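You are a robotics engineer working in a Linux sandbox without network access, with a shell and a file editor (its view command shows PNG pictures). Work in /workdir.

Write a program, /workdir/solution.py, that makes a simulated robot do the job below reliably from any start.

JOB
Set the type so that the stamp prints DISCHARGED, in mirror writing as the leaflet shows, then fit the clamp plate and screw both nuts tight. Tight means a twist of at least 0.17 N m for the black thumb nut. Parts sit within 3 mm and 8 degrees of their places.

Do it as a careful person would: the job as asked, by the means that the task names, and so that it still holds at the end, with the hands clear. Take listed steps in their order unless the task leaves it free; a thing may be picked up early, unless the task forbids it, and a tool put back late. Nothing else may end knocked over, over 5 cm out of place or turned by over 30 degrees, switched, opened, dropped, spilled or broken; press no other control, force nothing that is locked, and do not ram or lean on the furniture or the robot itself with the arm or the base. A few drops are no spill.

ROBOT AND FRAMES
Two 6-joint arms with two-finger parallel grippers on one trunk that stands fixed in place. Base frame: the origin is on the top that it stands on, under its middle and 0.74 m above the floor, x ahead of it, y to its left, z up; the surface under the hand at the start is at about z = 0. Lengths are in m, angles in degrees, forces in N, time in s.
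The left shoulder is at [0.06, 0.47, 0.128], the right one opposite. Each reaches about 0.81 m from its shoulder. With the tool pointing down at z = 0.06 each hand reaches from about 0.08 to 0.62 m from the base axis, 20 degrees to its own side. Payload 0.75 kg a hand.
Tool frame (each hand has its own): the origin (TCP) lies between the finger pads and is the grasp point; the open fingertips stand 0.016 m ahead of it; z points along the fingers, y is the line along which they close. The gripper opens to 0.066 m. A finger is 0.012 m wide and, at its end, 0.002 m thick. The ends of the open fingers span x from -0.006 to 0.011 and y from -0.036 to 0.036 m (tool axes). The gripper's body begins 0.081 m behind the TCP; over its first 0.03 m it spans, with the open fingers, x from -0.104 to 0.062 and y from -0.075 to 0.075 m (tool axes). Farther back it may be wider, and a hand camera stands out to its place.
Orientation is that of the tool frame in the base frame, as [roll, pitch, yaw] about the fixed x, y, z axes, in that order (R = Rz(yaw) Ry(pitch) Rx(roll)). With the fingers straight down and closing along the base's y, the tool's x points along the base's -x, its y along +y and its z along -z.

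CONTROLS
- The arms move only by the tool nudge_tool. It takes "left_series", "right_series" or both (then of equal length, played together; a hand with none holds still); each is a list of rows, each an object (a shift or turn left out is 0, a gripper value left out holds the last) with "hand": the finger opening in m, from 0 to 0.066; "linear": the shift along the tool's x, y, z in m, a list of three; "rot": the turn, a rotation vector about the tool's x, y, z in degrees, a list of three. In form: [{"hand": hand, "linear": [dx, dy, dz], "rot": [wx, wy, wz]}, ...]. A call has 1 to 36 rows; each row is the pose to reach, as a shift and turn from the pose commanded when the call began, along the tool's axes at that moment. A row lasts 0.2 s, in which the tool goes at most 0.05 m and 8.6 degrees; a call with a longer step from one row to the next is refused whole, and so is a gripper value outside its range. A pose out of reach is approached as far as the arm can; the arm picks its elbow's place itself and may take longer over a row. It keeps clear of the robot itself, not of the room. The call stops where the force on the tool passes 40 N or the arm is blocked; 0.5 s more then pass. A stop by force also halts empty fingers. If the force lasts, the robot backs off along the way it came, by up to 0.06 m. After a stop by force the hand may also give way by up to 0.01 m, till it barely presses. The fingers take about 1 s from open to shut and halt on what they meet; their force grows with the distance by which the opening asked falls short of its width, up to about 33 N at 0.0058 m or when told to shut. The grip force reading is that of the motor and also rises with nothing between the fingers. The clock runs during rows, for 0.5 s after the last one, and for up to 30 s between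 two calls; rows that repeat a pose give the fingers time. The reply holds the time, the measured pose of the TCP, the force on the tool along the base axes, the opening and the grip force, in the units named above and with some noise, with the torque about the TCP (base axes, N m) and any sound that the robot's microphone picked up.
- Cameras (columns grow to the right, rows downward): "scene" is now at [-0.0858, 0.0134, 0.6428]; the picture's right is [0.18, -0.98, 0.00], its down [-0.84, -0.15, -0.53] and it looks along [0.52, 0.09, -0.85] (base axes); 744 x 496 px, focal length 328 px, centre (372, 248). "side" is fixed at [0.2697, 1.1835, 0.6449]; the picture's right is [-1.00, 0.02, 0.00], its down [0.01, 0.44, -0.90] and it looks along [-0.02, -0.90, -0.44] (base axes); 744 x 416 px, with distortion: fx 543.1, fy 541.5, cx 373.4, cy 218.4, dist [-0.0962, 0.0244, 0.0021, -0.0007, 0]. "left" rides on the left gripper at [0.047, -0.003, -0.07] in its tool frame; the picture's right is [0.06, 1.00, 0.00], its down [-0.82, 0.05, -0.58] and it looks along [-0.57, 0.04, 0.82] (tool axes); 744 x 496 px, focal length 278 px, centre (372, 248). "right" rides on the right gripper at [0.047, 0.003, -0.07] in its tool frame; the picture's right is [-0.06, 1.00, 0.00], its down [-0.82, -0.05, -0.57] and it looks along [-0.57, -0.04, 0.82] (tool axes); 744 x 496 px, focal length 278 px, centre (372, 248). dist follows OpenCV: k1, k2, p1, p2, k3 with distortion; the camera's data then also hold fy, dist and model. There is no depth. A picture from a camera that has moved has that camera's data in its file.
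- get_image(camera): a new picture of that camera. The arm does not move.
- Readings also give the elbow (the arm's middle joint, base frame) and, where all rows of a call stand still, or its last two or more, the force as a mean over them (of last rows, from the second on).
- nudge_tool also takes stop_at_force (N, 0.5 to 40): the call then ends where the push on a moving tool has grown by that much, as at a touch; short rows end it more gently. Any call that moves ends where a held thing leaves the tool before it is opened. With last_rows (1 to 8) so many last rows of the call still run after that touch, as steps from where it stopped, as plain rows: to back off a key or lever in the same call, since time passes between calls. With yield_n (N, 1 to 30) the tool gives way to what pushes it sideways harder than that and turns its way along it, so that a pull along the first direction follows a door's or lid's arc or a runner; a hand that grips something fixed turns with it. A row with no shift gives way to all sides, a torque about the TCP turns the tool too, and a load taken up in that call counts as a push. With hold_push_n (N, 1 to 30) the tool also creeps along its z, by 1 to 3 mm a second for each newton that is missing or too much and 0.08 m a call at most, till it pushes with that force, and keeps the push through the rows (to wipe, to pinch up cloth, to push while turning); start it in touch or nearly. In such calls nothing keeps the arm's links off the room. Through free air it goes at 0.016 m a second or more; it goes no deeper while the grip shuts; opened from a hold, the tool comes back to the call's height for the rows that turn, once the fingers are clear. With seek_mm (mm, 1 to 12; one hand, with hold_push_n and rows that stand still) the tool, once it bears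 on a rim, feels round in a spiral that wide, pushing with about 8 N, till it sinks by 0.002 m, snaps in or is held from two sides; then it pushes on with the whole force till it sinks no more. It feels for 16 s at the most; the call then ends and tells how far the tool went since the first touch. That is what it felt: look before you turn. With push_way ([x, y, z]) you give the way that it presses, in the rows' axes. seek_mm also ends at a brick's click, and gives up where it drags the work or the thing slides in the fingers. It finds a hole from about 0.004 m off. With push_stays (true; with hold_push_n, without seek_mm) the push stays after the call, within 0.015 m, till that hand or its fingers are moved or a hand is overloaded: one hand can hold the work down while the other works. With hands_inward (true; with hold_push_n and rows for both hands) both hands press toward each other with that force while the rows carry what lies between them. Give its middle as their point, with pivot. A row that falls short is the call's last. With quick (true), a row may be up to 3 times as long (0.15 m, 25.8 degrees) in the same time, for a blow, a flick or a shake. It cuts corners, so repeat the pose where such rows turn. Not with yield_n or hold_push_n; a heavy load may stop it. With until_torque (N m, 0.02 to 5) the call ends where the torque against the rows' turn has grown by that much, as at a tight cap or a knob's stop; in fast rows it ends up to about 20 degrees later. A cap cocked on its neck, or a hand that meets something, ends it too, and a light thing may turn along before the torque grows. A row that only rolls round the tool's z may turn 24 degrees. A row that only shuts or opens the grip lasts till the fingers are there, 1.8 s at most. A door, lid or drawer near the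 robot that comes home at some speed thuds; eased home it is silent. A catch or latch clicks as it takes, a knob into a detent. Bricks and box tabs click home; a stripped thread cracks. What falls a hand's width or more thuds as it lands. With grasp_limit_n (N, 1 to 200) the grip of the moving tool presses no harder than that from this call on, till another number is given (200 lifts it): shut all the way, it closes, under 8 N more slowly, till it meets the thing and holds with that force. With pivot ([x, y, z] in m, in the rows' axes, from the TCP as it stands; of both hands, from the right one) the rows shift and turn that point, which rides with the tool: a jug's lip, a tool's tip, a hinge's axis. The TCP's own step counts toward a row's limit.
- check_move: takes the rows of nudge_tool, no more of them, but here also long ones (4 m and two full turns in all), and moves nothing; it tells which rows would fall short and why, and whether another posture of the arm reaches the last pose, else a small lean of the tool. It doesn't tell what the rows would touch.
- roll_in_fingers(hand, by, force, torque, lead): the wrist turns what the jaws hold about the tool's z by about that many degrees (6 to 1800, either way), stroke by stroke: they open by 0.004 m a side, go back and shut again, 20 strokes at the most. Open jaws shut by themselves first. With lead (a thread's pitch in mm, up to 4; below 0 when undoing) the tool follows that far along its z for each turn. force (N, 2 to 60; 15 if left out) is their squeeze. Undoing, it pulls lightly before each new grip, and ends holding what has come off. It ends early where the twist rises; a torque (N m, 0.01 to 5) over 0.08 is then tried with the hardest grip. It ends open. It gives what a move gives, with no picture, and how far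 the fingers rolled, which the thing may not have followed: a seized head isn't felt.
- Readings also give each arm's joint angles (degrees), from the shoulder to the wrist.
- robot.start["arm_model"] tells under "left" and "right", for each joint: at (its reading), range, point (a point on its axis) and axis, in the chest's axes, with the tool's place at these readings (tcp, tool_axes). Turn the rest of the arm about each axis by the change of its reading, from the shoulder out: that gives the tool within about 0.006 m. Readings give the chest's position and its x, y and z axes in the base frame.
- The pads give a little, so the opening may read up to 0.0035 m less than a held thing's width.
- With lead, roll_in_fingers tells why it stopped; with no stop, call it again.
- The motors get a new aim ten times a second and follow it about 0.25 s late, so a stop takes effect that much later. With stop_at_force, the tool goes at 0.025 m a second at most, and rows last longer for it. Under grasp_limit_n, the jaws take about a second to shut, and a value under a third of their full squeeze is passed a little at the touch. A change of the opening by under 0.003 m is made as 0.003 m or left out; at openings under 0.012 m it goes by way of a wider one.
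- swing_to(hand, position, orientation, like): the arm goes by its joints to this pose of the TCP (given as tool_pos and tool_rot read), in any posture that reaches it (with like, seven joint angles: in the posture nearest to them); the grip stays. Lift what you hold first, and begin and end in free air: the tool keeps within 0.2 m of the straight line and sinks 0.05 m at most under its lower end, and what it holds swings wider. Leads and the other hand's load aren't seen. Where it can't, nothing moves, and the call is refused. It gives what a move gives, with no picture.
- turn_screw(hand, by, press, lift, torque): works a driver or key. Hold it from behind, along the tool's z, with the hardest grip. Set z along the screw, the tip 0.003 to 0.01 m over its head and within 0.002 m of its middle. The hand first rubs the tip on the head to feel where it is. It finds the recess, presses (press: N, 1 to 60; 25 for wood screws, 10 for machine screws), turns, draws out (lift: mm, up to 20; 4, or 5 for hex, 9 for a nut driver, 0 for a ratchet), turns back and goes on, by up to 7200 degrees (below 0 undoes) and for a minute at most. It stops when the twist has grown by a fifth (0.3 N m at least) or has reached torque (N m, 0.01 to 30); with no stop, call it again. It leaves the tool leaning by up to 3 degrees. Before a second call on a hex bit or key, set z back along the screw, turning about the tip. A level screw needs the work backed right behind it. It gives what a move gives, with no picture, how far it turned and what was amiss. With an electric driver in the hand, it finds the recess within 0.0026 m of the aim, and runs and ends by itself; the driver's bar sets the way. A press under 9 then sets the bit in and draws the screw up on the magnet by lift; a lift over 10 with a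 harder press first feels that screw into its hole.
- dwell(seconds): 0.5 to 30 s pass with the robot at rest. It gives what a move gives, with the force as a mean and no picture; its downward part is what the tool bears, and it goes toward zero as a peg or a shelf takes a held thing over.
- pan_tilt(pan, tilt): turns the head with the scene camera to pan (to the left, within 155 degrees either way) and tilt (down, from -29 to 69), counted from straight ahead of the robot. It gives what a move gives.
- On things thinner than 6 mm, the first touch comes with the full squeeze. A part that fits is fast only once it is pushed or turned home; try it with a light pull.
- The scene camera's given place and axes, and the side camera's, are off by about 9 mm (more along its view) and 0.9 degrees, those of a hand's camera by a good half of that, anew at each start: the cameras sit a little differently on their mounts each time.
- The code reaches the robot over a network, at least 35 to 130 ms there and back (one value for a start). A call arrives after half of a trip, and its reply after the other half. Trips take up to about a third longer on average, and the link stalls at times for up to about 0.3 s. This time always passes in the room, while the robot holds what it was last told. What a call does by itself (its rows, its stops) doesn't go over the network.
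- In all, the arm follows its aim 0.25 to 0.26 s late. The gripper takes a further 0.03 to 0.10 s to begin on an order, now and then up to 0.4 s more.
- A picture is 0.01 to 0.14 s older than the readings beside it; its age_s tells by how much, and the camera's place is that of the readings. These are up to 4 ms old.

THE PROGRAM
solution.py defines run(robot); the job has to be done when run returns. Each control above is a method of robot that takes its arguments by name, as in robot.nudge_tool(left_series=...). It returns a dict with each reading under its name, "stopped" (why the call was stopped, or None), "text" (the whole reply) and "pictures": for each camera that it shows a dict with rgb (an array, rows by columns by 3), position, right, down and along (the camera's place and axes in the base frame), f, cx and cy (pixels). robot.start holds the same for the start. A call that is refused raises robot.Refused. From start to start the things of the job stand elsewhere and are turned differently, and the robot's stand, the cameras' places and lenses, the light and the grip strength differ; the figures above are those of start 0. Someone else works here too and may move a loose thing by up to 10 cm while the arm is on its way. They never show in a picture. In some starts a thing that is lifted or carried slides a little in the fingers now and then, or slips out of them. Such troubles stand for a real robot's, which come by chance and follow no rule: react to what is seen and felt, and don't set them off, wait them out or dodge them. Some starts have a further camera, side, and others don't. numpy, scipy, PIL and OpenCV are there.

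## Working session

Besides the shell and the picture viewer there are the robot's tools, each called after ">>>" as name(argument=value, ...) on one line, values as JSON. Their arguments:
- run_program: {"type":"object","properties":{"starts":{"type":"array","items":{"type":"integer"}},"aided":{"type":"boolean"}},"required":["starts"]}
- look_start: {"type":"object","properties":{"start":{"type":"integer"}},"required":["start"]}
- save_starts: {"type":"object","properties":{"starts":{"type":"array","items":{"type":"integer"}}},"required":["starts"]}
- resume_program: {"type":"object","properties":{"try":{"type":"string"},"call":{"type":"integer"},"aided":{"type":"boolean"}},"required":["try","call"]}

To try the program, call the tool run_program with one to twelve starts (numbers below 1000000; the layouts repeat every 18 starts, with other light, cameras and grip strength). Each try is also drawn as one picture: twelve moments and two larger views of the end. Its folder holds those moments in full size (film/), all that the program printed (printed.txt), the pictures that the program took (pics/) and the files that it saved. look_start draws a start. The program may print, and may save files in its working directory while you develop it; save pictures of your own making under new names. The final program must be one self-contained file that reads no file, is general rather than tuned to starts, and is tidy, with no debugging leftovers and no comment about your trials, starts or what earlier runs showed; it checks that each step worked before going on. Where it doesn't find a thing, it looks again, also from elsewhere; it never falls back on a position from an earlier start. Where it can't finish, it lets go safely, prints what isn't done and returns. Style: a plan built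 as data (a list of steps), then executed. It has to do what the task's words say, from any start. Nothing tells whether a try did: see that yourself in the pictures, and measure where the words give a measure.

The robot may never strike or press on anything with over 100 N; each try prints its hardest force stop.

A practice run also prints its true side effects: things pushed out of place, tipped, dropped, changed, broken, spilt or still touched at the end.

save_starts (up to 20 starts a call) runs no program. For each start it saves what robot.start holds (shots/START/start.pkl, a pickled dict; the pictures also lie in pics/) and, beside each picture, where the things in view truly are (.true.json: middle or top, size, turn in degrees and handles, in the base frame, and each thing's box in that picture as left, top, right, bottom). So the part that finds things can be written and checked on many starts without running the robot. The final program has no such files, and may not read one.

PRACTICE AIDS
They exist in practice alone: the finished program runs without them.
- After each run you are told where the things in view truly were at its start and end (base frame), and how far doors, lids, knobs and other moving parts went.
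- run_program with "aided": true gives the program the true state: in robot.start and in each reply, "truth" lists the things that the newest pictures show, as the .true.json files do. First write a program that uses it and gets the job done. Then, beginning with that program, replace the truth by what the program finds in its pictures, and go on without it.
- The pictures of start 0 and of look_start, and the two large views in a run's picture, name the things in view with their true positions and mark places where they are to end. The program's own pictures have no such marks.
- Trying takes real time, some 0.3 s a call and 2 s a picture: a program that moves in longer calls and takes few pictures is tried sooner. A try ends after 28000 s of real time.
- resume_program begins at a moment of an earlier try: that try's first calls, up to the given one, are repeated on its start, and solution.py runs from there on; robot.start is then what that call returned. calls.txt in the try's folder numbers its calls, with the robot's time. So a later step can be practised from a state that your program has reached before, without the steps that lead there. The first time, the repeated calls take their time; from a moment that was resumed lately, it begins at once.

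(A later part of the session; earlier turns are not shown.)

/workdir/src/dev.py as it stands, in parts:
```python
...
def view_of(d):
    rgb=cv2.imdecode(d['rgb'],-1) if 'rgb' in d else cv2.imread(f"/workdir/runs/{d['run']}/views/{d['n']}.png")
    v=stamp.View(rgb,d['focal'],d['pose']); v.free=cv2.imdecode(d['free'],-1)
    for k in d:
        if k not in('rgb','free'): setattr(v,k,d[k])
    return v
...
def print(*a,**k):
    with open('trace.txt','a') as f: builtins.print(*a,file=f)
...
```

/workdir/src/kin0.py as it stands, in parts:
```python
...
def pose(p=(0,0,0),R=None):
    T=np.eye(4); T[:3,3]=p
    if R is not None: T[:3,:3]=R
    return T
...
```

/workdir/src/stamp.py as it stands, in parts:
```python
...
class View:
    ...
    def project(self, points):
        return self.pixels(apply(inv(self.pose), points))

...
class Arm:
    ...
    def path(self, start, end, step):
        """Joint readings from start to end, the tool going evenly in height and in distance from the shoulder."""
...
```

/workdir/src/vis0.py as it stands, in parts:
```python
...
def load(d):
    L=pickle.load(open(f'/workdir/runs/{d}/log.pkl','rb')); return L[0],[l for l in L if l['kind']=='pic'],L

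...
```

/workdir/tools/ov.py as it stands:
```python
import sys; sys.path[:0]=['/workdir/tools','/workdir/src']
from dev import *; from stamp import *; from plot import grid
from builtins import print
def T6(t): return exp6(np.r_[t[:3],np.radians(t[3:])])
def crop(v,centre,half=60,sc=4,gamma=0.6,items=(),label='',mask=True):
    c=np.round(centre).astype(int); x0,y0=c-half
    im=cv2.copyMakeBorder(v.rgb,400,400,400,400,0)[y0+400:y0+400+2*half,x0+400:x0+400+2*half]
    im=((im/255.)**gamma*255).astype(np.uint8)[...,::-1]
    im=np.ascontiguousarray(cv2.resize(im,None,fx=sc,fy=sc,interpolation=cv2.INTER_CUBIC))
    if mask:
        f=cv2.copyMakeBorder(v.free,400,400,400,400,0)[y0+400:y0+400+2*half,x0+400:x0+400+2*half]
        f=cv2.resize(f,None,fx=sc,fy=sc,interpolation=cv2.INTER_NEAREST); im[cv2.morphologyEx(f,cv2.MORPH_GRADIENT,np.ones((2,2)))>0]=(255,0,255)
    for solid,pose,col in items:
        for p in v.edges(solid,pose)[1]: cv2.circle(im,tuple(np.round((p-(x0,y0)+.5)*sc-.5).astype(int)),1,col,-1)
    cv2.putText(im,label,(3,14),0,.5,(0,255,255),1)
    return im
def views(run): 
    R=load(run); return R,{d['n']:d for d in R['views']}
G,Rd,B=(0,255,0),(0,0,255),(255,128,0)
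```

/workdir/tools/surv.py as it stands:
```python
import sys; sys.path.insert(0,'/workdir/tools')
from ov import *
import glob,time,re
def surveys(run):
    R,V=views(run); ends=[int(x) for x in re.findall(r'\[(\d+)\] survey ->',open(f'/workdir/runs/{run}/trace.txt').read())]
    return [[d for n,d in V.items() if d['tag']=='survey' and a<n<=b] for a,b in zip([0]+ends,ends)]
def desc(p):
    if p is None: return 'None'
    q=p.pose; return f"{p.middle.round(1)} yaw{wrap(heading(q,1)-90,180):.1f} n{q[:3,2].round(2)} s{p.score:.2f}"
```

View /tmp/m.png

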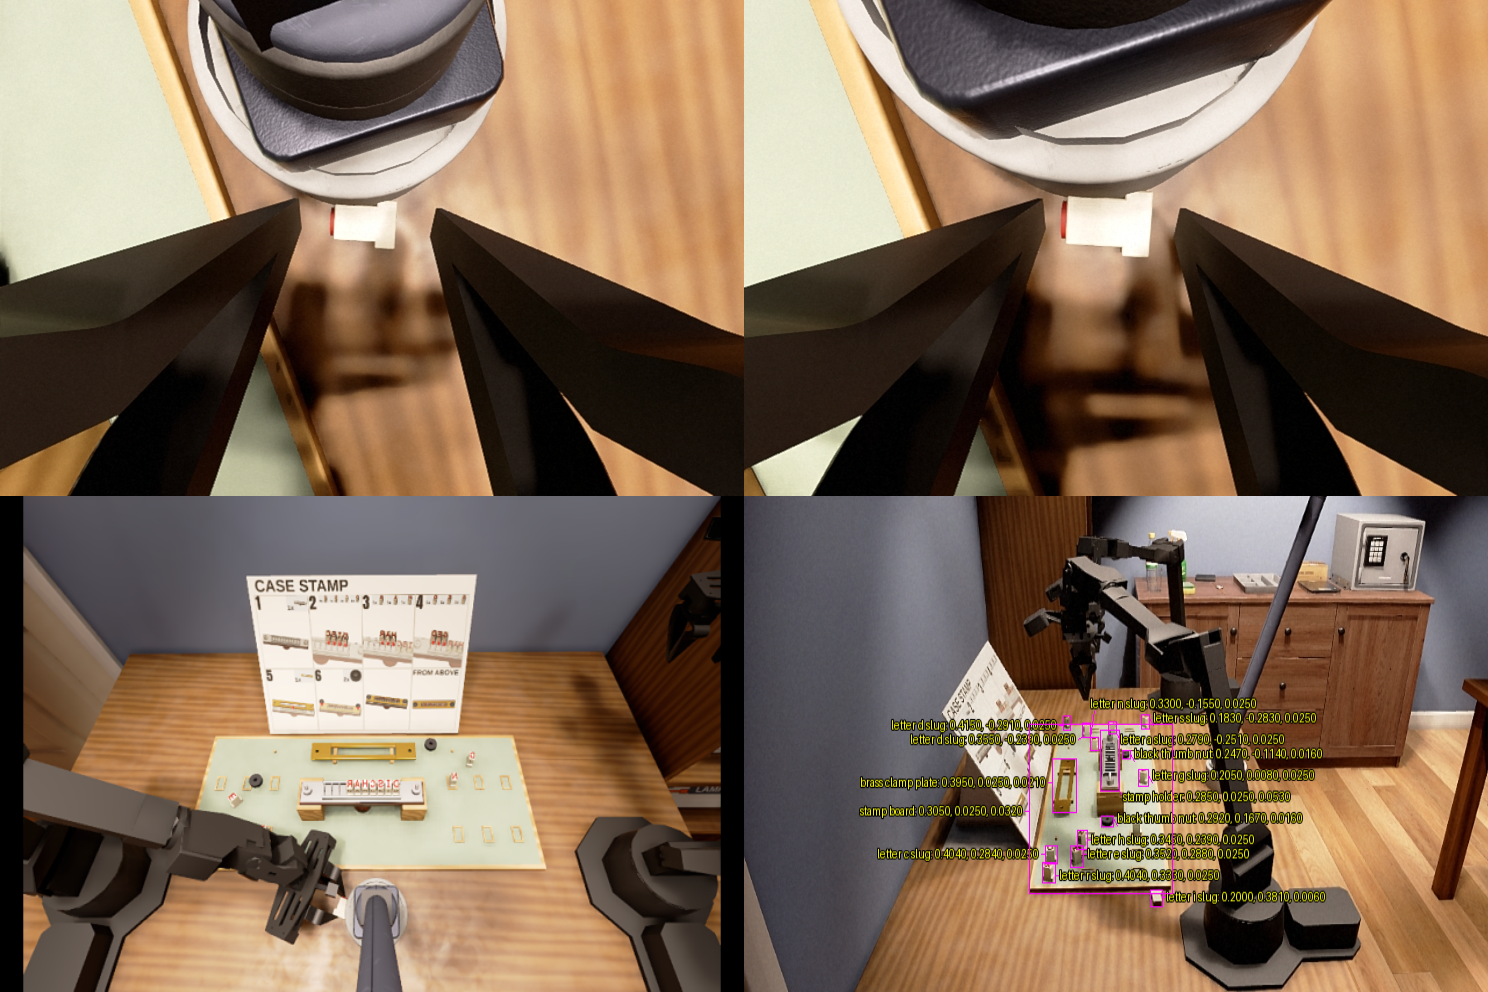

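```bash
cd /workdir && cat > /tmp/t33.py <<'E'
import sys,glob,os; sys.path[:0]=['/workdir/tools','/tmp']
from surv import *
for run in sorted(glob.glob('/workdir/runs/0[34]*/rec.pkl')):
    run=run.split('/')[-2]
    R=load(run); k=0
    for n,name,kw,r in R['log']:
        t=r.get('text','')
        for l in t.split('\n'):
            if 'out of reach' in l and k<7:
                s=l.split()[0]; k+=1
                print(run,n,r.get(s+'_tool_pos'),r.get(s+'_tool_rot'),r.get(s+'_gripper_width'),l[55:][-100:])
E
OMP_NUM_THREADS=1 python /tmp/t33.py
```

```text
040_start297 787 [0.0185, 0.0631, 0.0578] [177.5, -30.8, -106.1] 0.0398 n: row 2 (row 2: the arm would meet the robot's body; short by 0.018 m and 0.0 degrees)
040_start297 830 [0.019, 0.0638, 0.0584] [177.7, -31.2, -106.9] 0.0398 n: row 1 (row 1: the arm would meet the robot's body; short by 0.004 m and 0.0 degrees)
040_start297 876 [0.0175, 0.0646, 0.0557] [177.4, -30.6, -106.3] 0.0398 n: row 1 (row 1: the arm would meet the robot's body; short by 0.008 m and 0.0 degrees)
040_start297 919 [0.0197, 0.0642, 0.0576] [177.7, -30.6, -106.4] 0.0398 n: row 1 (row 1: the arm would meet the robot's body; short by 0.006 m and 0.0 degrees)
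040_start297 962 [0.0191, 0.0658, 0.0568] [177.7, -30.6, -107.1] 0.0398 n: row 1 (row 1: the arm would meet the robot's body; short by 0.006 m and 0.0 degrees)
040_start297 1045 [0.0185, 0.0652, 0.0336] [177.4, -30.3, -106.1] 0.0398 n: row 1 (row 1: the arm would meet the robot's body; short by 0.013 m and 2.0 degrees)
040_start297 1051 [0.0204, 0.0714, 0.0195] [177.2, -28.2, -105.7] 0.0288 n: row 1 (row 1: the arm would meet the robot's body; short by 0.009 m and 1.0 degrees)
040_start305 800 [0.0688, 0.0331, 0.0579] [178.2, -18.7, -129.0] 0.04 n: row 1 (row 1: the arm would meet the robot's body; short by 0.003 m and 0.0 degrees)
```

```bash
cd /workdir && cat /tmp/d39.py /tmp/t29.py; cat tools/harness.py; sed -n 1,75p parts/b_vision.py
```

```text
import sys; sys.path[:0]=['/workdir/tools','/tmp']
from surv import *
import pickle
END={272:((185,25),"D177,66,96 I185,-22,87 S185,-9,87 C246,25,16 H5,-157,6 A213,30,25 R193,16,86 G129,-103,16 E82,-32,16 D185,-36,87"),
275:((185,-25),"D185,-14,86 I185,-72,87 S185,-59,87 C244,13,20 H176,19,86 A245,-383,6 R-197,-90,6 G255,-75,19 E270,166,16 D185,-86,87"),
278:((235,-25),"D406,-253,10 I244,325,6 S225,-25,86 C177,296,16 H170,1,16 A280,-20,22 R278,-83,16 G235,-52,88 E242,-72,87 D235,-86,87"),
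280:((185,25),"D52,52,6 I175,21,86 S293,-4,25 C194,105,87 H1,113,6 A320,-339,6 R190,-50,84 G234,118,20 E300,282,20 D185,70,86"),
283:((185,25),"D185,-36,87 I185,-22,87 S185,-9,87 C219,-33,20 H261,-14,25 A178,-23,16 R-45,124,6 G184,78,86 E170,76,16 D179,76,107"),
286:((185,25),"D192,56,86 I240,-87,16 S38,56,6 C261,380,6 H251,9,20 A192,19,88 R185,101,86 G219,166,25 E185,-2,87 D39,86,6")}
def truth(s):
    H,t=END[s]; return [(w[0],np.array(w[1:].split(','),float)-(*H,0)) for w in t.split()]+[('N',np.array([45,-180,25.])),('T',np.array([-55,180,25.]))]
def sv(s,k): return [view_of(d) for d in surveys(f'039_start{s}')[k]]
def mid(p): return apply(p.pose,(0,0,15))
if __name__=='__main__':
  for s in list(END)[int(sys.argv[1])::2]:
    F={k:find_parts(sv(s,k)) for k in (-3,-2,-1)}
    pickle.dump({k:[(q.kind,q.pose,q.letter,q.score) for q in f] for k,f in F.items()},open(f'/tmp/f39_{s}.pkl','wb'))
    out=f'{s}'
    for L,p in truth(s):
        r=[min((q for q in F[k] if q.kind=='slug'),key=lambda q:norm(mid(q)-p)) for k in F]; d=[norm(mid(q)-p) for q in r]
        if max(d)>2.5: out+=f"\n  {L}{p.astype(int).tolist()} "+' '.join('--' if e>12 else f"d{e:.0f}/ln{lean(q.pose):.0f}/s{q.score:.2f}" for e,q in zip(d,r))
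    out+='\n  false '+str([(k,q.kind,mid(q).round().astype(int).tolist(),round(float(q.score),2)) for k in F for q in F[k] if q.kind=='slug' and all(norm(mid(q)-p)>12 for _,p in truth(s))])+' nuts '+str([sum(q.kind=='nut' for q in F[k]) for k in F])
    print(out,flush=True)
import sys; sys.path[:0]=['/workdir/tools','/tmp']
from d39 import *
import harness
from harness import make,LOG
S={}
for i in (0,1):
    for run,k,p,pose in pickle.load(open(f'/tmp/strays{i}.pkl','rb')): S[int(run[-3:]),tuple(p)]=pose
for s in END:
    F=[Part(*a[:3]) for f in pickle.load(open(f'/tmp/f39_{s}.pkl','rb')).values() for a in f if a[0]=='slug']
    job,H=make(s%18)
    for L,p in truth(s):
        q=min(F,key=lambda q:norm(mid(q)-p))
        if norm(mid(q)-p)<2.5 and all(norm(mid(o)-p)>5 for o in job.parts) and not (q.upright and abs(p[2]-87)<1): S.setdefault((s,tuple(p.astype(int).tolist())),q.pose)
S[283,(-15,51,16)]=shift(-15,51,10)@turn(z=-2+90)@ON_SIDE; S[283,(-7,-48,16)]=shift(-7,-48,10)@turn(z=-40)@ON_SIDE; S[275,(-382,-65,6)]=shift(-382,-65,0)@turn(z=75)@ON_SIDE
if __name__=='__main__':
  for (s,p),pose in sorted(S.items())[int(sys.argv[1])::2]:
    job,H=make(s%18,1); n={272:3,275:3,278:1,283:3,218:2}.get(s,0)
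    job.parts=[q for q in job.parts if q.kind!='slug' or q.letter in ('N','T')]
    for i in range(n): q=Part('slug',slot_pose(i),WORD[i]); q.fitted=True; job.parts.append(q)
    q=Part('slug',pose.copy()); q.true=WORD[n]; q.letter=WORD[n] if q.upright else None; job.parts.append(q); LOG.clear(); t0=time.process_time()
    try: job.set_letter(n)
    except Failed as e: LOG.append(f'FAIL')
    print(s,p,f'ln{lean(pose):.0f}',''.join(LOG),f'{time.process_time()-t0:.0f}s',flush=True)
import sys,json,pickle,time; sys.path[:0]=['/workdir/src','/workdir/tools']
import numpy as np, stamp
from stamp import *
import dev
from builtins import print
class Fake:
    class Refused(Exception): pass
    def __init__(s,st): s.start=st
def layout(s):
    th={}
    for c in ['scene','left','right','side']:
        try: d=json.load(open(f'/workdir/shots/{s}/pics/000_{c}.true.json'))
        except: continue
        for t in d['things']: th[(t['name'],tuple(t['centre']))]=t
    return list(th.values())
def make(s,seed=0):
    rng=np.random.default_rng(seed+s)
    st=pickle.load(open(f'/workdir/shots/{s}/start.pkl','rb')); job=Job(Fake(st)); T=layout(s)
    H=next(np.array(t['centre'])*(1e3,1e3,0) for t in T if 'holder' in t['name'])
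    for a in job.arms.values():
        a.base=shift(*-H); a.offsets=np.radians(rng.normal(0,1.5,6))*(seed>0)
    for t in T:
        c=np.array(t['centre'])*1e3-H; g=10*(t['foot_top_z'][0]>0.005)
        if 'slug' in t['name']:
            L=t['name'].split()[1].upper()
            if t['tilt']<30: p=Part('slug',shift(c[0],c[1],t['foot_top_z'][0]*1e3)@turn(z=t['yaw']+90),L)
            else:
                rest=ON_SIDE if abs(t['tilt']-90)<4 else ON_EDGE
                p=Part('slug',shift(c[0],c[1],g)@turn(z=t['yaw']+90+180*(seed%2))@rest,None)
            p.true=L; job.parts.append(p)
        elif 'nut' in t['name']: job.parts.append(Part('nut',shift(c[0],c[1],t['foot_top_z'][0]*1e3)))
    job.parts.append(Part('plate',PLATE_HOME.copy()))
    for L,(x,y) in (('N',(45,-180)),('T',(-55,180))):
        if not any(p.letter==L for p in job.parts): job.parts.append(Part('slug',shift(x,y,10),L))
    return job,H
LOG=[]
def pitch(t): return 180-lean(t)
def take(job,grip):
    job.grip=grip; t=grip.tool_for(grip.part.pose)
    LOG.append(f"{grip.arm.side[0]}{pitch(t):.0f}/{clearance(t,grip.opening,job.others(grip.part)):.0f}"+('' if grip.opening-grip.width==10 else 'n'))
def put_down(job,pose):
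    p=job.grip.part; was=p.upright; p.pose=pose; job.grip=None; LOG.append('>' if was or not p.upright else '^')
    if p.upright and p.kind=='slug': p.letter=getattr(p,'true',p.letter)
def insert(job,target,*a): job.grip.part.pose=target
Job.take=take; Job.put_down=put_down; Job.insert=insert; Job.use=lambda j,a:a; Arm.allows=lambda a,*p:True
Job.let_go=lambda j:setattr(j,'grip',None); Job.look=lambda j,a:None; Job.see_seated=lambda *a:True
def start_nut(job,sign):
    nut=sorted(job.loose("nut"), key=lambda nut: -sign * nut.middle[1])[0]
    job.fetch(nut,[shift(0, sign * STUD_Y, STUD_TOP) @ turn(z=yaw) for yaw in range(0, 360, 20)])
    nut.pose,nut.fitted=nut_seat(sign),True; job.grip=None
    LOG.append(''.join(a.side[0] for a in job.arms.values() if a.reaches(round_nut(sign))).upper())
if __name__=='__main__':
  seed=int(sys.argv[1])
  for s in [int(a) for a in sys.argv[2:]] or range(18):
    job,H=make(s,seed); job.type_read=True; out=f'{s:2d} {H[:2].round()} '; T0=time.process_time(); n=0
    for name,f,a in [(L,Job.set_letter,(i,)) for i,L in enumerate(WORD)]+[('P',Job.fit_plate,()),('n',start_nut,(-1,)),('n',start_nut,(1,))]:
        LOG.clear(); t0=time.process_time()
        try: f(job,*a)
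        except Failed as e: LOG.append(f'FAIL({e})')
        dt=time.process_time()-t0; n+=sum('/' in l for l in LOG)
        out+=f"{name}:{''.join(LOG)}"+(f'({dt:.0f}s)' if dt>4 else '')+' '
    print(out,f'| {n} picks {time.process_time()-T0:.0f}s',flush=True)


# ---------------------------------------------------------------- edge models and pictures

def box(x, y, z, paint=1):
    return [min(x), min(y), min(z), max(x), max(y), max(z), paint]


def line(start, end, count):
    """Sample points and their tangents along a straight edge."""
    start, end = np.array(start, float), np.array(end, float)
    points = start + (end - start) * (np.arange(count)[:, None] + 0.5) / count
    return np.c_[points, np.tile((end - start) / norm(end - start), (count, 1))]


def ring(x, y, z, radius, count=12):
    angle = np.arange(count) * 2 * np.pi / count
    cos, sin = np.cos(angle), np.sin(angle)
    return np.c_[x + radius * cos, y + radius * sin, z + 0 * cos, -sin, cos, 0 * cos]


def hidden(boxes, eye, points):
    """Which of the points lie behind one of the boxes."""
    ray = eye - points
    ray = np.where(abs(ray) < 1e-6, 1e-6, ray)[:, None]
    near = (boxes[:, :3] + 0.05 - points[:, None]) / ray
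    far = (boxes[:, 3:6] - 0.05 - points[:, None]) / ray
    enter, leave = np.minimum(near, far).max(2), np.maximum(near, far).min(2)
    return ((enter < leave) & (leave > 0) & (enter < 1)).any(1)


class Solid:
    """A thing made of boxes, with sample points on its creases, its paint borders and further curves."""

    def __init__(self, boxes, curves=(), step=3.0):
        self.boxes = np.array(boxes, float).reshape(-1, 7)
        samples = np.vstack([self.creases(step), *curves])
        self.points, self.tangents = samples[:, :3], samples[:, 3:]

    def creases(self, step):
        samples = [np.zeros((0, 6))]
        for corners, axis, i, j in itertools.product(self.boxes, range(3), (0, 3), (0, 3)):
            start = np.roll([corners[axis], corners[(axis + 1) % 3 + i], corners[(axis + 2) % 3 + j]], axis)
            length = corners[axis + 3] - corners[axis]
            if length > 1.3 * step:
                count = int(length / (step if length < 200 else 2 * step))
                samples.append(line(start, start + np.eye(3)[axis] * length, count))
        samples = np.vstack(samples)
        u, v = (0.3 * np.roll(samples[:, 3:], k, 1) for k in (1, 2))
        around = [samples[:, None, :3] + (a * u + b * v)[:, None] for a in (1, -1) for b in (1, -1)]
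        paints = np.sort([(((p > self.boxes[:, :3]) & (p < self.boxes[:, 3:6])).all(2) * self.boxes[:, 6])
                          .max(1, initial=0) for p in around], 0)
        filled = (paints > 0).sum(0)
        samples = samples[(filled % 2 == 1) | ((filled == 2) & (paints[2] != paints[3]))]
        return samples[np.unique(np.round(samples[:, :3] / 0.8), axis=0, return_index=True)[1]]


def holder_boxes():
    return ([box((-20.7, 20.7), (-111.8, 111.8), (56, 66), 3), box((-18.8, 18.8), (-109.7, 109.7), (66, 71.8), 5)]
            + [box((s * 11.8, s * 15.6), (-70, 70), (71.8, SLOT_RIM), 4) for s in (1, -1)]
            + [box((-11.8, 11.8), k * SLOT_PITCH + np.array([-0.65, 0.65]), (71.8, 79.8), 6) for k in range(-5, 6)])


def board_boxes():
    boxes = [box(BOARD_X, (-BOARD_Y, BOARD_Y), (0, 9.9)), box((-107.5, 147.5), (-322.5, 322.5), (9, BOARD_TOP), 2)]
    for (x, y), s in itertools.product(POCKETS, (1, -1)):
        boxes += [box((x + s * 11.9, x + s * 14.6), (y - 9.1, y + 9.1), (10, 13)),
                  box((x - 11.9, x + 11.9), (y + s * 6.4, y + s * 9.1), (10, 13))]
    for s in (1, -1):
        boxes += [box((-29.8, 29.8), (s * 73.2, s * 116.7), (10, 56)),
                  box((-21.7, 21.7), (s * 112.7, s * 116.7), (56, 63.7)),
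                  box((21.7, 29.8), (s * 73.2, s * 116.7), (56, 63.7)),
                  box((-21.7, -29.8), (s * 73.2, s * 116.7), (56, 63.7))]
    return boxes
```

```bash
cd /workdir && sed -n 75,270p parts/b_vision.py; cat tools/ed.py tools/surv.py; grep -n "survey ->" -A8 runs/040_start294/trace.txt | grep -n "slug None\|survey" | tail -14; grep -n "survey ->" -A12 runs/040_start302/trace.txt | grep -n "slug None\|survey" | tail -14; ls runs/040_start294/*.pkl runs/040_start302/*.pkl runs/040_start297/*.pkl | xargs -n1 basename | tr '\n' ' '
```

```text
def finger_solid(opening):
    """The outline of both fingers as their own camera sees it, in the tool frame."""
    edges = (((9.64, 4.01, 10), (14.05, 13.78, -12), 12), ((8, 0, FINGER_TIP), (-1, 0, FINGER_TIP), 8),
             ((-3.11, 0.49, 10), (-23.13, 6.07, -45), 20))
    return Solid([], [line(*((x, s * (y + opening / 2), z) for x, y, z in ends), count)
                      for *ends, count in edges for s in (1, -1)])


STUD_RINGS = [ring(0, s * STUD_Y, z, r) for s in (1, -1) for z, r in ((COLLAR_TOP, 7.9), (STUD_TOP, 2))]
HOLDER = Solid(holder_boxes(), STUD_RINGS, step=2)
BOARD = Solid(board_boxes() + holder_boxes(), STUD_RINGS)
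FINGER_SHADE = [(8.6, 0, FINGER_TIP), (9, 1.7, FINGER_TIP), (16.3, 19, -23.5), (16.5, 30, -28), (17, 160, -28),
                (-60, 160, -70), (-36, 6, -70), (-23, 5.5, -45), (-1.2, 0, FINGER_TIP)]


class View:
    """A picture with its camera's pose."""

    def __init__(self, rgb, focal, pose):
        self.rgb, self.focal, self.pose = rgb, focal, pose
        self.size = np.array(rgb.shape[1::-1])
        self.free = np.ones(rgb.shape[:2], np.uint8)
        smooth = cv2.GaussianBlur(rgb.astype(np.float32), (0, 0), 0.7)
        vivid = 2 * smooth - smooth.mean(2, keepdims=True)
        self.gradient = [cv2.Sobel(vivid, -1, 1 - k, k, ksize=1) / 2 for k in (0, 1)]
        self.edge_maps, self.layers = {}, None

    def project(self, points):
        return self.pixels(apply(inv(self.pose), points))

    def pixels(self, local):
        return local[..., :2] / np.maximum(local[..., 2:], 1) * self.focal + (self.size - 1) / 2

    def on_level(self, pixel, z):
        """The point at height z that a pixel shows."""
        ray = self.pose[:3, :3] @ np.r_[pixel - (self.size - 1) / 2, self.focal]
        return self.pose[:3, 3] + ray * (z - self.pose[2, 3]) / min(ray[2], -1e-3)

    def shows(self, pixels):
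        inside = ((pixels > 4) & (pixels < self.size - 5)).all(-1)
        column, row = np.moveaxis(np.clip(pixels, 0, self.size - 1).astype(int), -1, 0)
        return inside & (self.free[row, column] > 0)

    def cover(self, outline, margin=4):
        """Leaves the polygon out of all later measurements."""
        corners = [np.round(outline).astype(np.int32)]
        cv2.fillPoly(self.free, corners, 0)
        cv2.polylines(self.free, corners, True, 0, 2 * margin)

    def without(self, parts):
        """This view with the parts left out."""
        view = copy.copy(self)
        view.free = self.free.copy()
        for part in parts:
            if (apply(inv(self.pose), part.corners)[:, 2] > 5).all():
                view.cover(cv2.convexHull(np.float32(self.project(part.corners)))[:, 0], 3)
        return view

    def edges(self, solid, pose):
        """The solid's visible edge samples: their points, pixels and normals in the picture."""
        to_camera = inv(self.pose) @ pose
        local = apply(to_camera, solid.points)
        pixels = self.pixels(local)
        along = self.pixels(local + solid.tangents @ to_camera[:3, :3].T) - pixels
        length = norm(along, axis=1)
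        keep = np.flatnonzero((local[:, 2] > 20) & self.shows(pixels) & (length * local[:, 2] > 0.3 * self.focal))
        keep = keep[~hidden(solid.boxes, inv(to_camera)[:3, 3], solid.points[keep])]
        normals = along[keep, ::-1] / length[keep, None] * (1, -1)
        cells = np.round(np.c_[pixels[keep] / 2, abs(normals[:, 0]) * 1.5]) @ (4096, 4, 1)
        apart = np.unique(cells, return_index=True)[1]
        return solid.points[keep[apart]], pixels[keep[apart]], normals[apart]

    def peaks(self, pixels, normals, reach):
        """Offsets and weights of the strongest edges that cross each normal."""
        step = 0.5 if reach < 8 else 1.0
        offsets = np.arange(-reach, reach + 0.01, step)
        tangents = normals[:, ::-1] * (-1, 1)
        grid = (pixels[:, None, None] + offsets[:, None, None] * normals[:, None, None]
                + np.arange(-2, 3)[:, None] * tangents[:, None, None]).astype(np.float32)
        gx, gy = (cv2.remap(g, grid.reshape(len(pixels), -1, 2), None, cv2.INTER_LINEAR)
                  .reshape(len(pixels), -1, 5, 3).mean(2) for g in self.gradient)
        across, along = (np.sqrt(((gx * d[:, :1, None] + gy * d[:, 1:, None]) ** 2).mean(2))
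                         for d in (normals, tangents))
        before, here, after = across[:, :-2], across[:, 1:-1], across[:, 2:]
        strength = np.maximum(here - 1.5 * along[:, 1:-1], 0) * ((here > before) & (here >= after))
        place = offsets[1:-1] + step / 2 * (before - after) / np.minimum(before - 2 * here + after, -1e-6)
        best = np.argsort(-strength, 1)[:, :4]
        strength, place = (np.take_along_axis(a, best, 1) for a in (strength, place))
        weight = strength ** 2 / (strength ** 2 + 36) * np.sqrt(strength / (strength[:, :1] + 1e-6))
        return np.where(strength > 0, place, 0), weight

    def edge_map(self, blur):
        """How much of an edge there is near each pixel, for eight directions."""
        if blur not in self.edge_maps:
            gx, gy = self.gradient
            xx, xy, yy = (gx * gx).mean(2), (gx * gy).mean(2), (gy * gy).mean(2)
            maps = []
            for angle in np.arange(8) * np.pi / 8:
                cos, sin = np.float32([np.cos(angle), np.sin(angle)])
                across = np.maximum(xx * cos * cos + 2 * xy * cos * sin + yy * sin * sin, 0)
                edge = np.maximum(np.sqrt(across) - 1.5 * np.sqrt(np.maximum(xx + yy - across, 0)), 0) ** 2
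                edge = edge / (edge + 36) * self.free
                maps.append(cv2.GaussianBlur(edge, (0, 0), blur) - cv2.GaussianBlur(edge, (0, 0), 4 * blur))
            self.edge_maps[blur] = np.array(maps)
        return self.edge_maps[blur]


def scan(solid, view, pose, moves, blur=2):
    """The best of the poses move @ pose by the edges under the solid's outline, with its score."""
    points, _, normals = view.edges(solid, pose)
    if len(points) < 10:
        return -1.0, pose
    some = slice(None, None, 1 + len(points) // 300)
    direction = np.round(np.arctan2(normals[some, 1], normals[some, 0]) / np.pi * 8).astype(int) % 8
    to_camera = (inv(view.pose) @ moves @ pose).astype(np.float32)
    local = points[some].astype(np.float32) @ to_camera[:, :3, :3].transpose(0, 2, 1) + to_camera[:, None, :3, 3]
    pixels = np.clip(view.pixels(local) + 0.5, 0, view.size - 1).astype(int)
    scores = view.edge_map(blur)[direction, pixels[..., 1], pixels[..., 0]].mean(1)
    return scores.max(), moves[scores.argmax()] @ pose


def shifts(*ranges):
    """All shifts of a grid, as an array of poses."""
    grid = np.stack(np.meshgrid(*ranges), -1).reshape(-1, 3)
    moves = np.tile(np.eye(4), (len(grid), 1, 1))
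    moves[:, :3, 3] = grid
    return moves


WIDE = ((16, 6), (12, 4), (8, 3), (4, 1.5), (3, 0.8), (3, 0.6))
NEAR, FINE = WIDE[2:], WIDE[3:]


def fit(sightings, pose, covariance, stages=NEAR, expected=None):
    """Moves a pose till the edges of each (solid, view) lie on those in the picture.

    Gives the pose, the share of edges that were found, and the information that the pictures hold on it.
    """
    expected = pose if expected is None else expected
    prior = inv(covariance)
    for reach, sigma in stages:
        rows = []
        for solid, view in sightings:
            points, pixels, normals = view.edges(solid, pose)
            if len(points):
                to_camera = inv(view.pose) @ pose
                local = apply(to_camera, points)
                slope = np.c_[normals, -(normals * local[:, :2]).sum(1) / local[:, 2]] * view.focal / local[:, 2:]
                slope = slope @ to_camera[:3, :3]
                rows.append((np.c_[slope, np.cross(points, slope)], *view.peaks(pixels, normals, reach)))
        if sum(len(row[0]) for row in rows) < 10:
            return pose, 0.0, np.zeros((6, 6))
        jacobian, places, weights = (np.vstack(column) for column in zip(*rows))
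        twist, pull = np.zeros(6), prior @ log6(inv(pose) @ expected)
        for _ in range(8):
            match = weights * np.exp(-0.5 * ((places - (jacobian @ twist)[:, None]) / sigma) ** 2)
            match /= match.sum(1, keepdims=True) + 0.15
            found, trust = match.sum(1), 0.1 / sigma ** 2
            information = trust * jacobian.T @ (jacobian * found[:, None])
            twist = np.linalg.solve(information + prior, trust * jacobian.T @ (match * places).sum(1) + pull)
        pose = pose @ exp6(twist)
    return pose, found.mean(), information


def lock_board(view):
    """Finds the board in a hand camera's picture whose pose may be several degrees off."""
    def about_camera(move):
        return view.pose @ move @ inv(view.pose)

    angles = np.arange(-9, 9.1, 0.5)
    moves = about_camera(np.array([turn(x, y) for x in angles for y in angles]))
    guesses = [scan(BOARD, view, about_camera(shift(z=z) @ turn(z=roll)), moves)
               for roll in range(-6, 7, 2) for z in (-18, 0, 18)]
    guesses.sort(key=lambda guess: -guess[0])
    return max((fit([(BOARD, view)], guess, spread(40, 6), WIDE) for _, guess in guesses[:4]), key=lambda f: f[1])


def board_in_scene(picture):
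    """The board's pose in the robot's base frame from the scene camera, with its score."""
    camera = frame(1000 * np.array(picture["position"]), [picture[k] for k in ("right", "down", "along")])
    view = View(picture["rgb"], picture["f"], camera)
    moves = shifts(np.arange(-150, 151, 5), np.arange(-150, 151, 5), 0)
    guesses = [scan(BOARD, view, shift(260, 20) @ turn(z=yaw), moves) for yaw in range(-24, 25, 2)]
    guesses.sort(key=lambda guess: -guess[0])
    return max((fit([(BOARD, view)], guess, spread(10, 1)) for _, guess in guesses[:3]), key=lambda f: f[1])[:2]
def sub(p,a,b):
    s=open(p).read(); assert s.count(a)==1,(p,a,s.count(a)); open(p,'w').write(s.replace(a,b))
def between(p,a,b,new):
    s=open(p).read(); i=s.index(a); j=s.index(b,i) if b else len(s); open(p,'w').write(s[:i]+new+s[j:])
A,B,C,D,E_,F,G=['/workdir/parts/'+n+'.py' for n in 'a_geometry b_vision c_arm d_find e_grips f_job g_run'.split()]
DEV='/workdir/src/dev.py'
import sys; sys.path.insert(0,'/workdir/tools')
from ov import *
import glob,time,re
def surveys(run):
    R,V=views(run); ends=[int(x) for x in re.findall(r'\[(\d+)\] survey ->',open(f'/workdir/runs/{run}/trace.txt').read())]
    return [[d for n,d in V.items() if d['tag']=='survey' and a<n<=b] for a,b in zip([0]+ends,ends)]
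def desc(p):
    if p is None: return 'None'
    q=p.pose; return f"{p.middle.round(1)} yaw{wrap(heading(q,1)-90,180):.1f} n{q[:3,2].round(2)} s{p.score:.2f}"
51:419: [712] survey -> 
59:427-    <slug None [70.1 28.8 15.3] hd-22 ln90 s0.74>
61:512: [868] survey -> 
71:523: [899] survey -> 
78:530-    <slug None [-32.3 -57.4  20.3] hd119 ln99 s0.62>
81:536: [930] survey -> 
91:547: [961] survey -> 
101:558: [992] survey -> 
108:565-    <slug None [-32.4 -57.4  20.3] hd119 ln99 s0.61>
111:571: [1023] survey -> 
121:582: [1054] survey -> 
131:593: [1085] survey -> 
138:600-    <slug None [-32.4 -57.3  20.2] hd119 ln99 s0.60>
141:606: [1116] survey -> 
1:3:[52] survey -> 
15:92: [195] survey -> 
27:104-    <slug None [ 83.4 -40.6  23.5] hd90 ln48 s0.66> cpu31
29:140: [282] survey -> 
43:158: [313] survey -> 
57:174: [344] survey -> 
71:190: [375] survey -> 
85:208: [406] survey -> 
99:224: [437] survey -> 
113:240: [468] survey -> 
127:258: [499] survey -> 
rec.pkl state_1023.pkl state_1054.pkl state_1085.pkl state_1116.pkl state_1119.pkl state_125.pkl state_265.pkl state_312.pkl state_410.pkl state_442.pkl state_490.pkl state_52.pkl state_567.pkl state_615.pkl state_712.pkl state_77.pkl state_794.pkl state_824.pkl state_868.pkl state_899.pkl state_930.pkl state_961.pkl state_992.pkl rec.pkl state_1035.pkl state_1054.pkl state_132.pkl state_163.pkl state_188.pkl state_234.pkl state_311.pkl state_338.pkl state_386.pkl state_417.pkl state_448.pkl state_52.pkl state_522.pkl state_592.pkl state_639.pkl state_696.pkl state_748.pkl state_779.pkl state_822.pkl state_868.pkl state_88.pkl state_911.pkl state_954.pkl state_997.pkl rec.pkl state_122.pkl state_195.pkl state_282.pkl state_313.pkl state_344.pkl state_375.pkl state_406.pkl state_437.pkl state_468.pkl state_499.pkl state_502.pkl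 state_52.pkl state_95.pkl 
```

```bash
cd /workdir && cat > /tmp/t34.py <<'E'
import sys; sys.path[:0]=['/workdir/tools','/tmp']
from surv import *
rows=[]
for run,p,ks in (('040_start302',(25,-31,16),(-3,-2,-1)),('039_start283',(-15,51,16),(-3,-2,-1)),('039_start283',(-7,-48,16),(-3,-2,-1))):
    S=surveys(run); p=np.array(p,float); row=[]
    for k in ks:
        vs=sorted([view_of(d) for d in S[k]],key=lambda v:norm(v.pose[:3,3]-p-(0,40,0)))[:2]
        for v in vs:
            u=v.project(p).astype(int); im=np.pad(v.rgb,((60,60),(60,60),(0,0)))[u[1]:u[1]+120,u[0]:u[0]+120]
            im=cv2.resize(im,(250,250),interpolation=cv2.INTER_CUBIC) if im.size else np.zeros((250,250,3),np.uint8)
            cv2.putText(im,str(v.pose[:3,3].round().astype(int)),(2,14),0,.5,(0,0,255),1); row.append(im)
    rows.append(np.hstack(row))
cv2.imwrite('/tmp/m.png',np.vstack(rows)[:,:,::-1])
E
OMP_NUM_THREADS=1 python /tmp/t34.py
```

```text
(no output)
```

View /tmp/m.png

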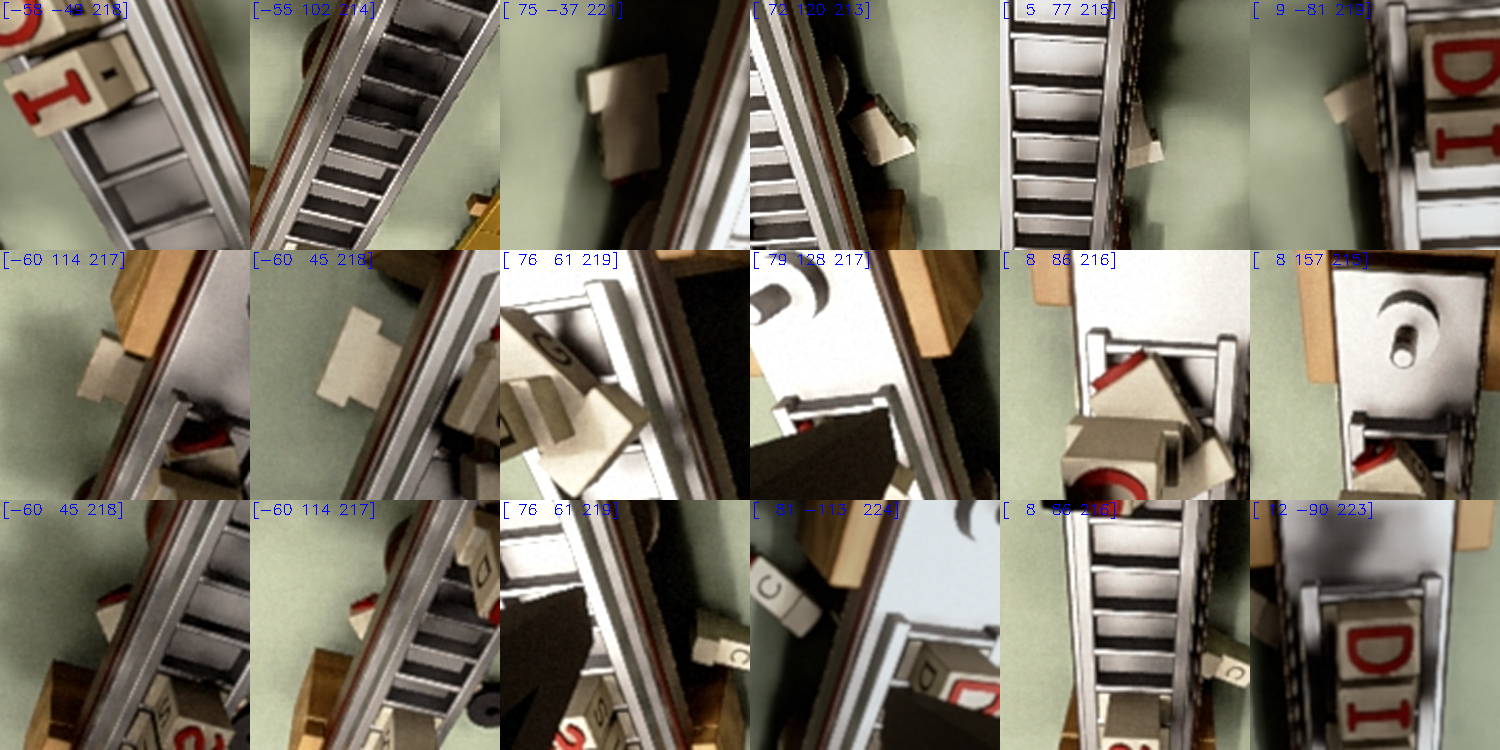

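```bash
cd /workdir && grep -h -A12 '"stamp holder"' shots/0/pics/000_scene.true.json | tr -d ' \n' | cut -c1-400; python - <<'E'
import cv2,numpy as np
ims=[]
for s in (0,1,2):
    im=cv2.imread(f'/workdir/shots/{s}/pics/000_scene.png'); ims.append(cv2.resize(im[150:330,280:500],None,fx=2.3,fy=2.3,interpolation=cv2.INTER_CUBIC))
a=cv2.imread('/workdir/runs/040_start297/film/11_2028s.png')[200:290,240:390]
a=cv2.resize(a,(1518,600),interpolation=cv2.INTER_CUBIC)
cv2.imwrite('/tmp/m.png',np.vstack([np.hstack(ims),a]))
E
```

```text
{"time_s":0.0,"things":[{"name":"letterdslug","centre":[0.355,-0.239,0.025],"size":[0.011,0.022,0.03],"yaw":127.0,"tilt":0,"foot_top_z":[0.01,0.04],"box":[519,245,533,260]},{"name":"letterislug","centre":[0.2,0.381,0.006],"size":[0.011,0.022,0.03],"yaw":-85.0,"tilt":90,"foot_top_z":[0.0,0.011],"box":[222,266,240,278]},{"name":"lettersslug","centre":[0.183,-0.283,0.025],"size":[0.011,0.022,0.03],"y
```

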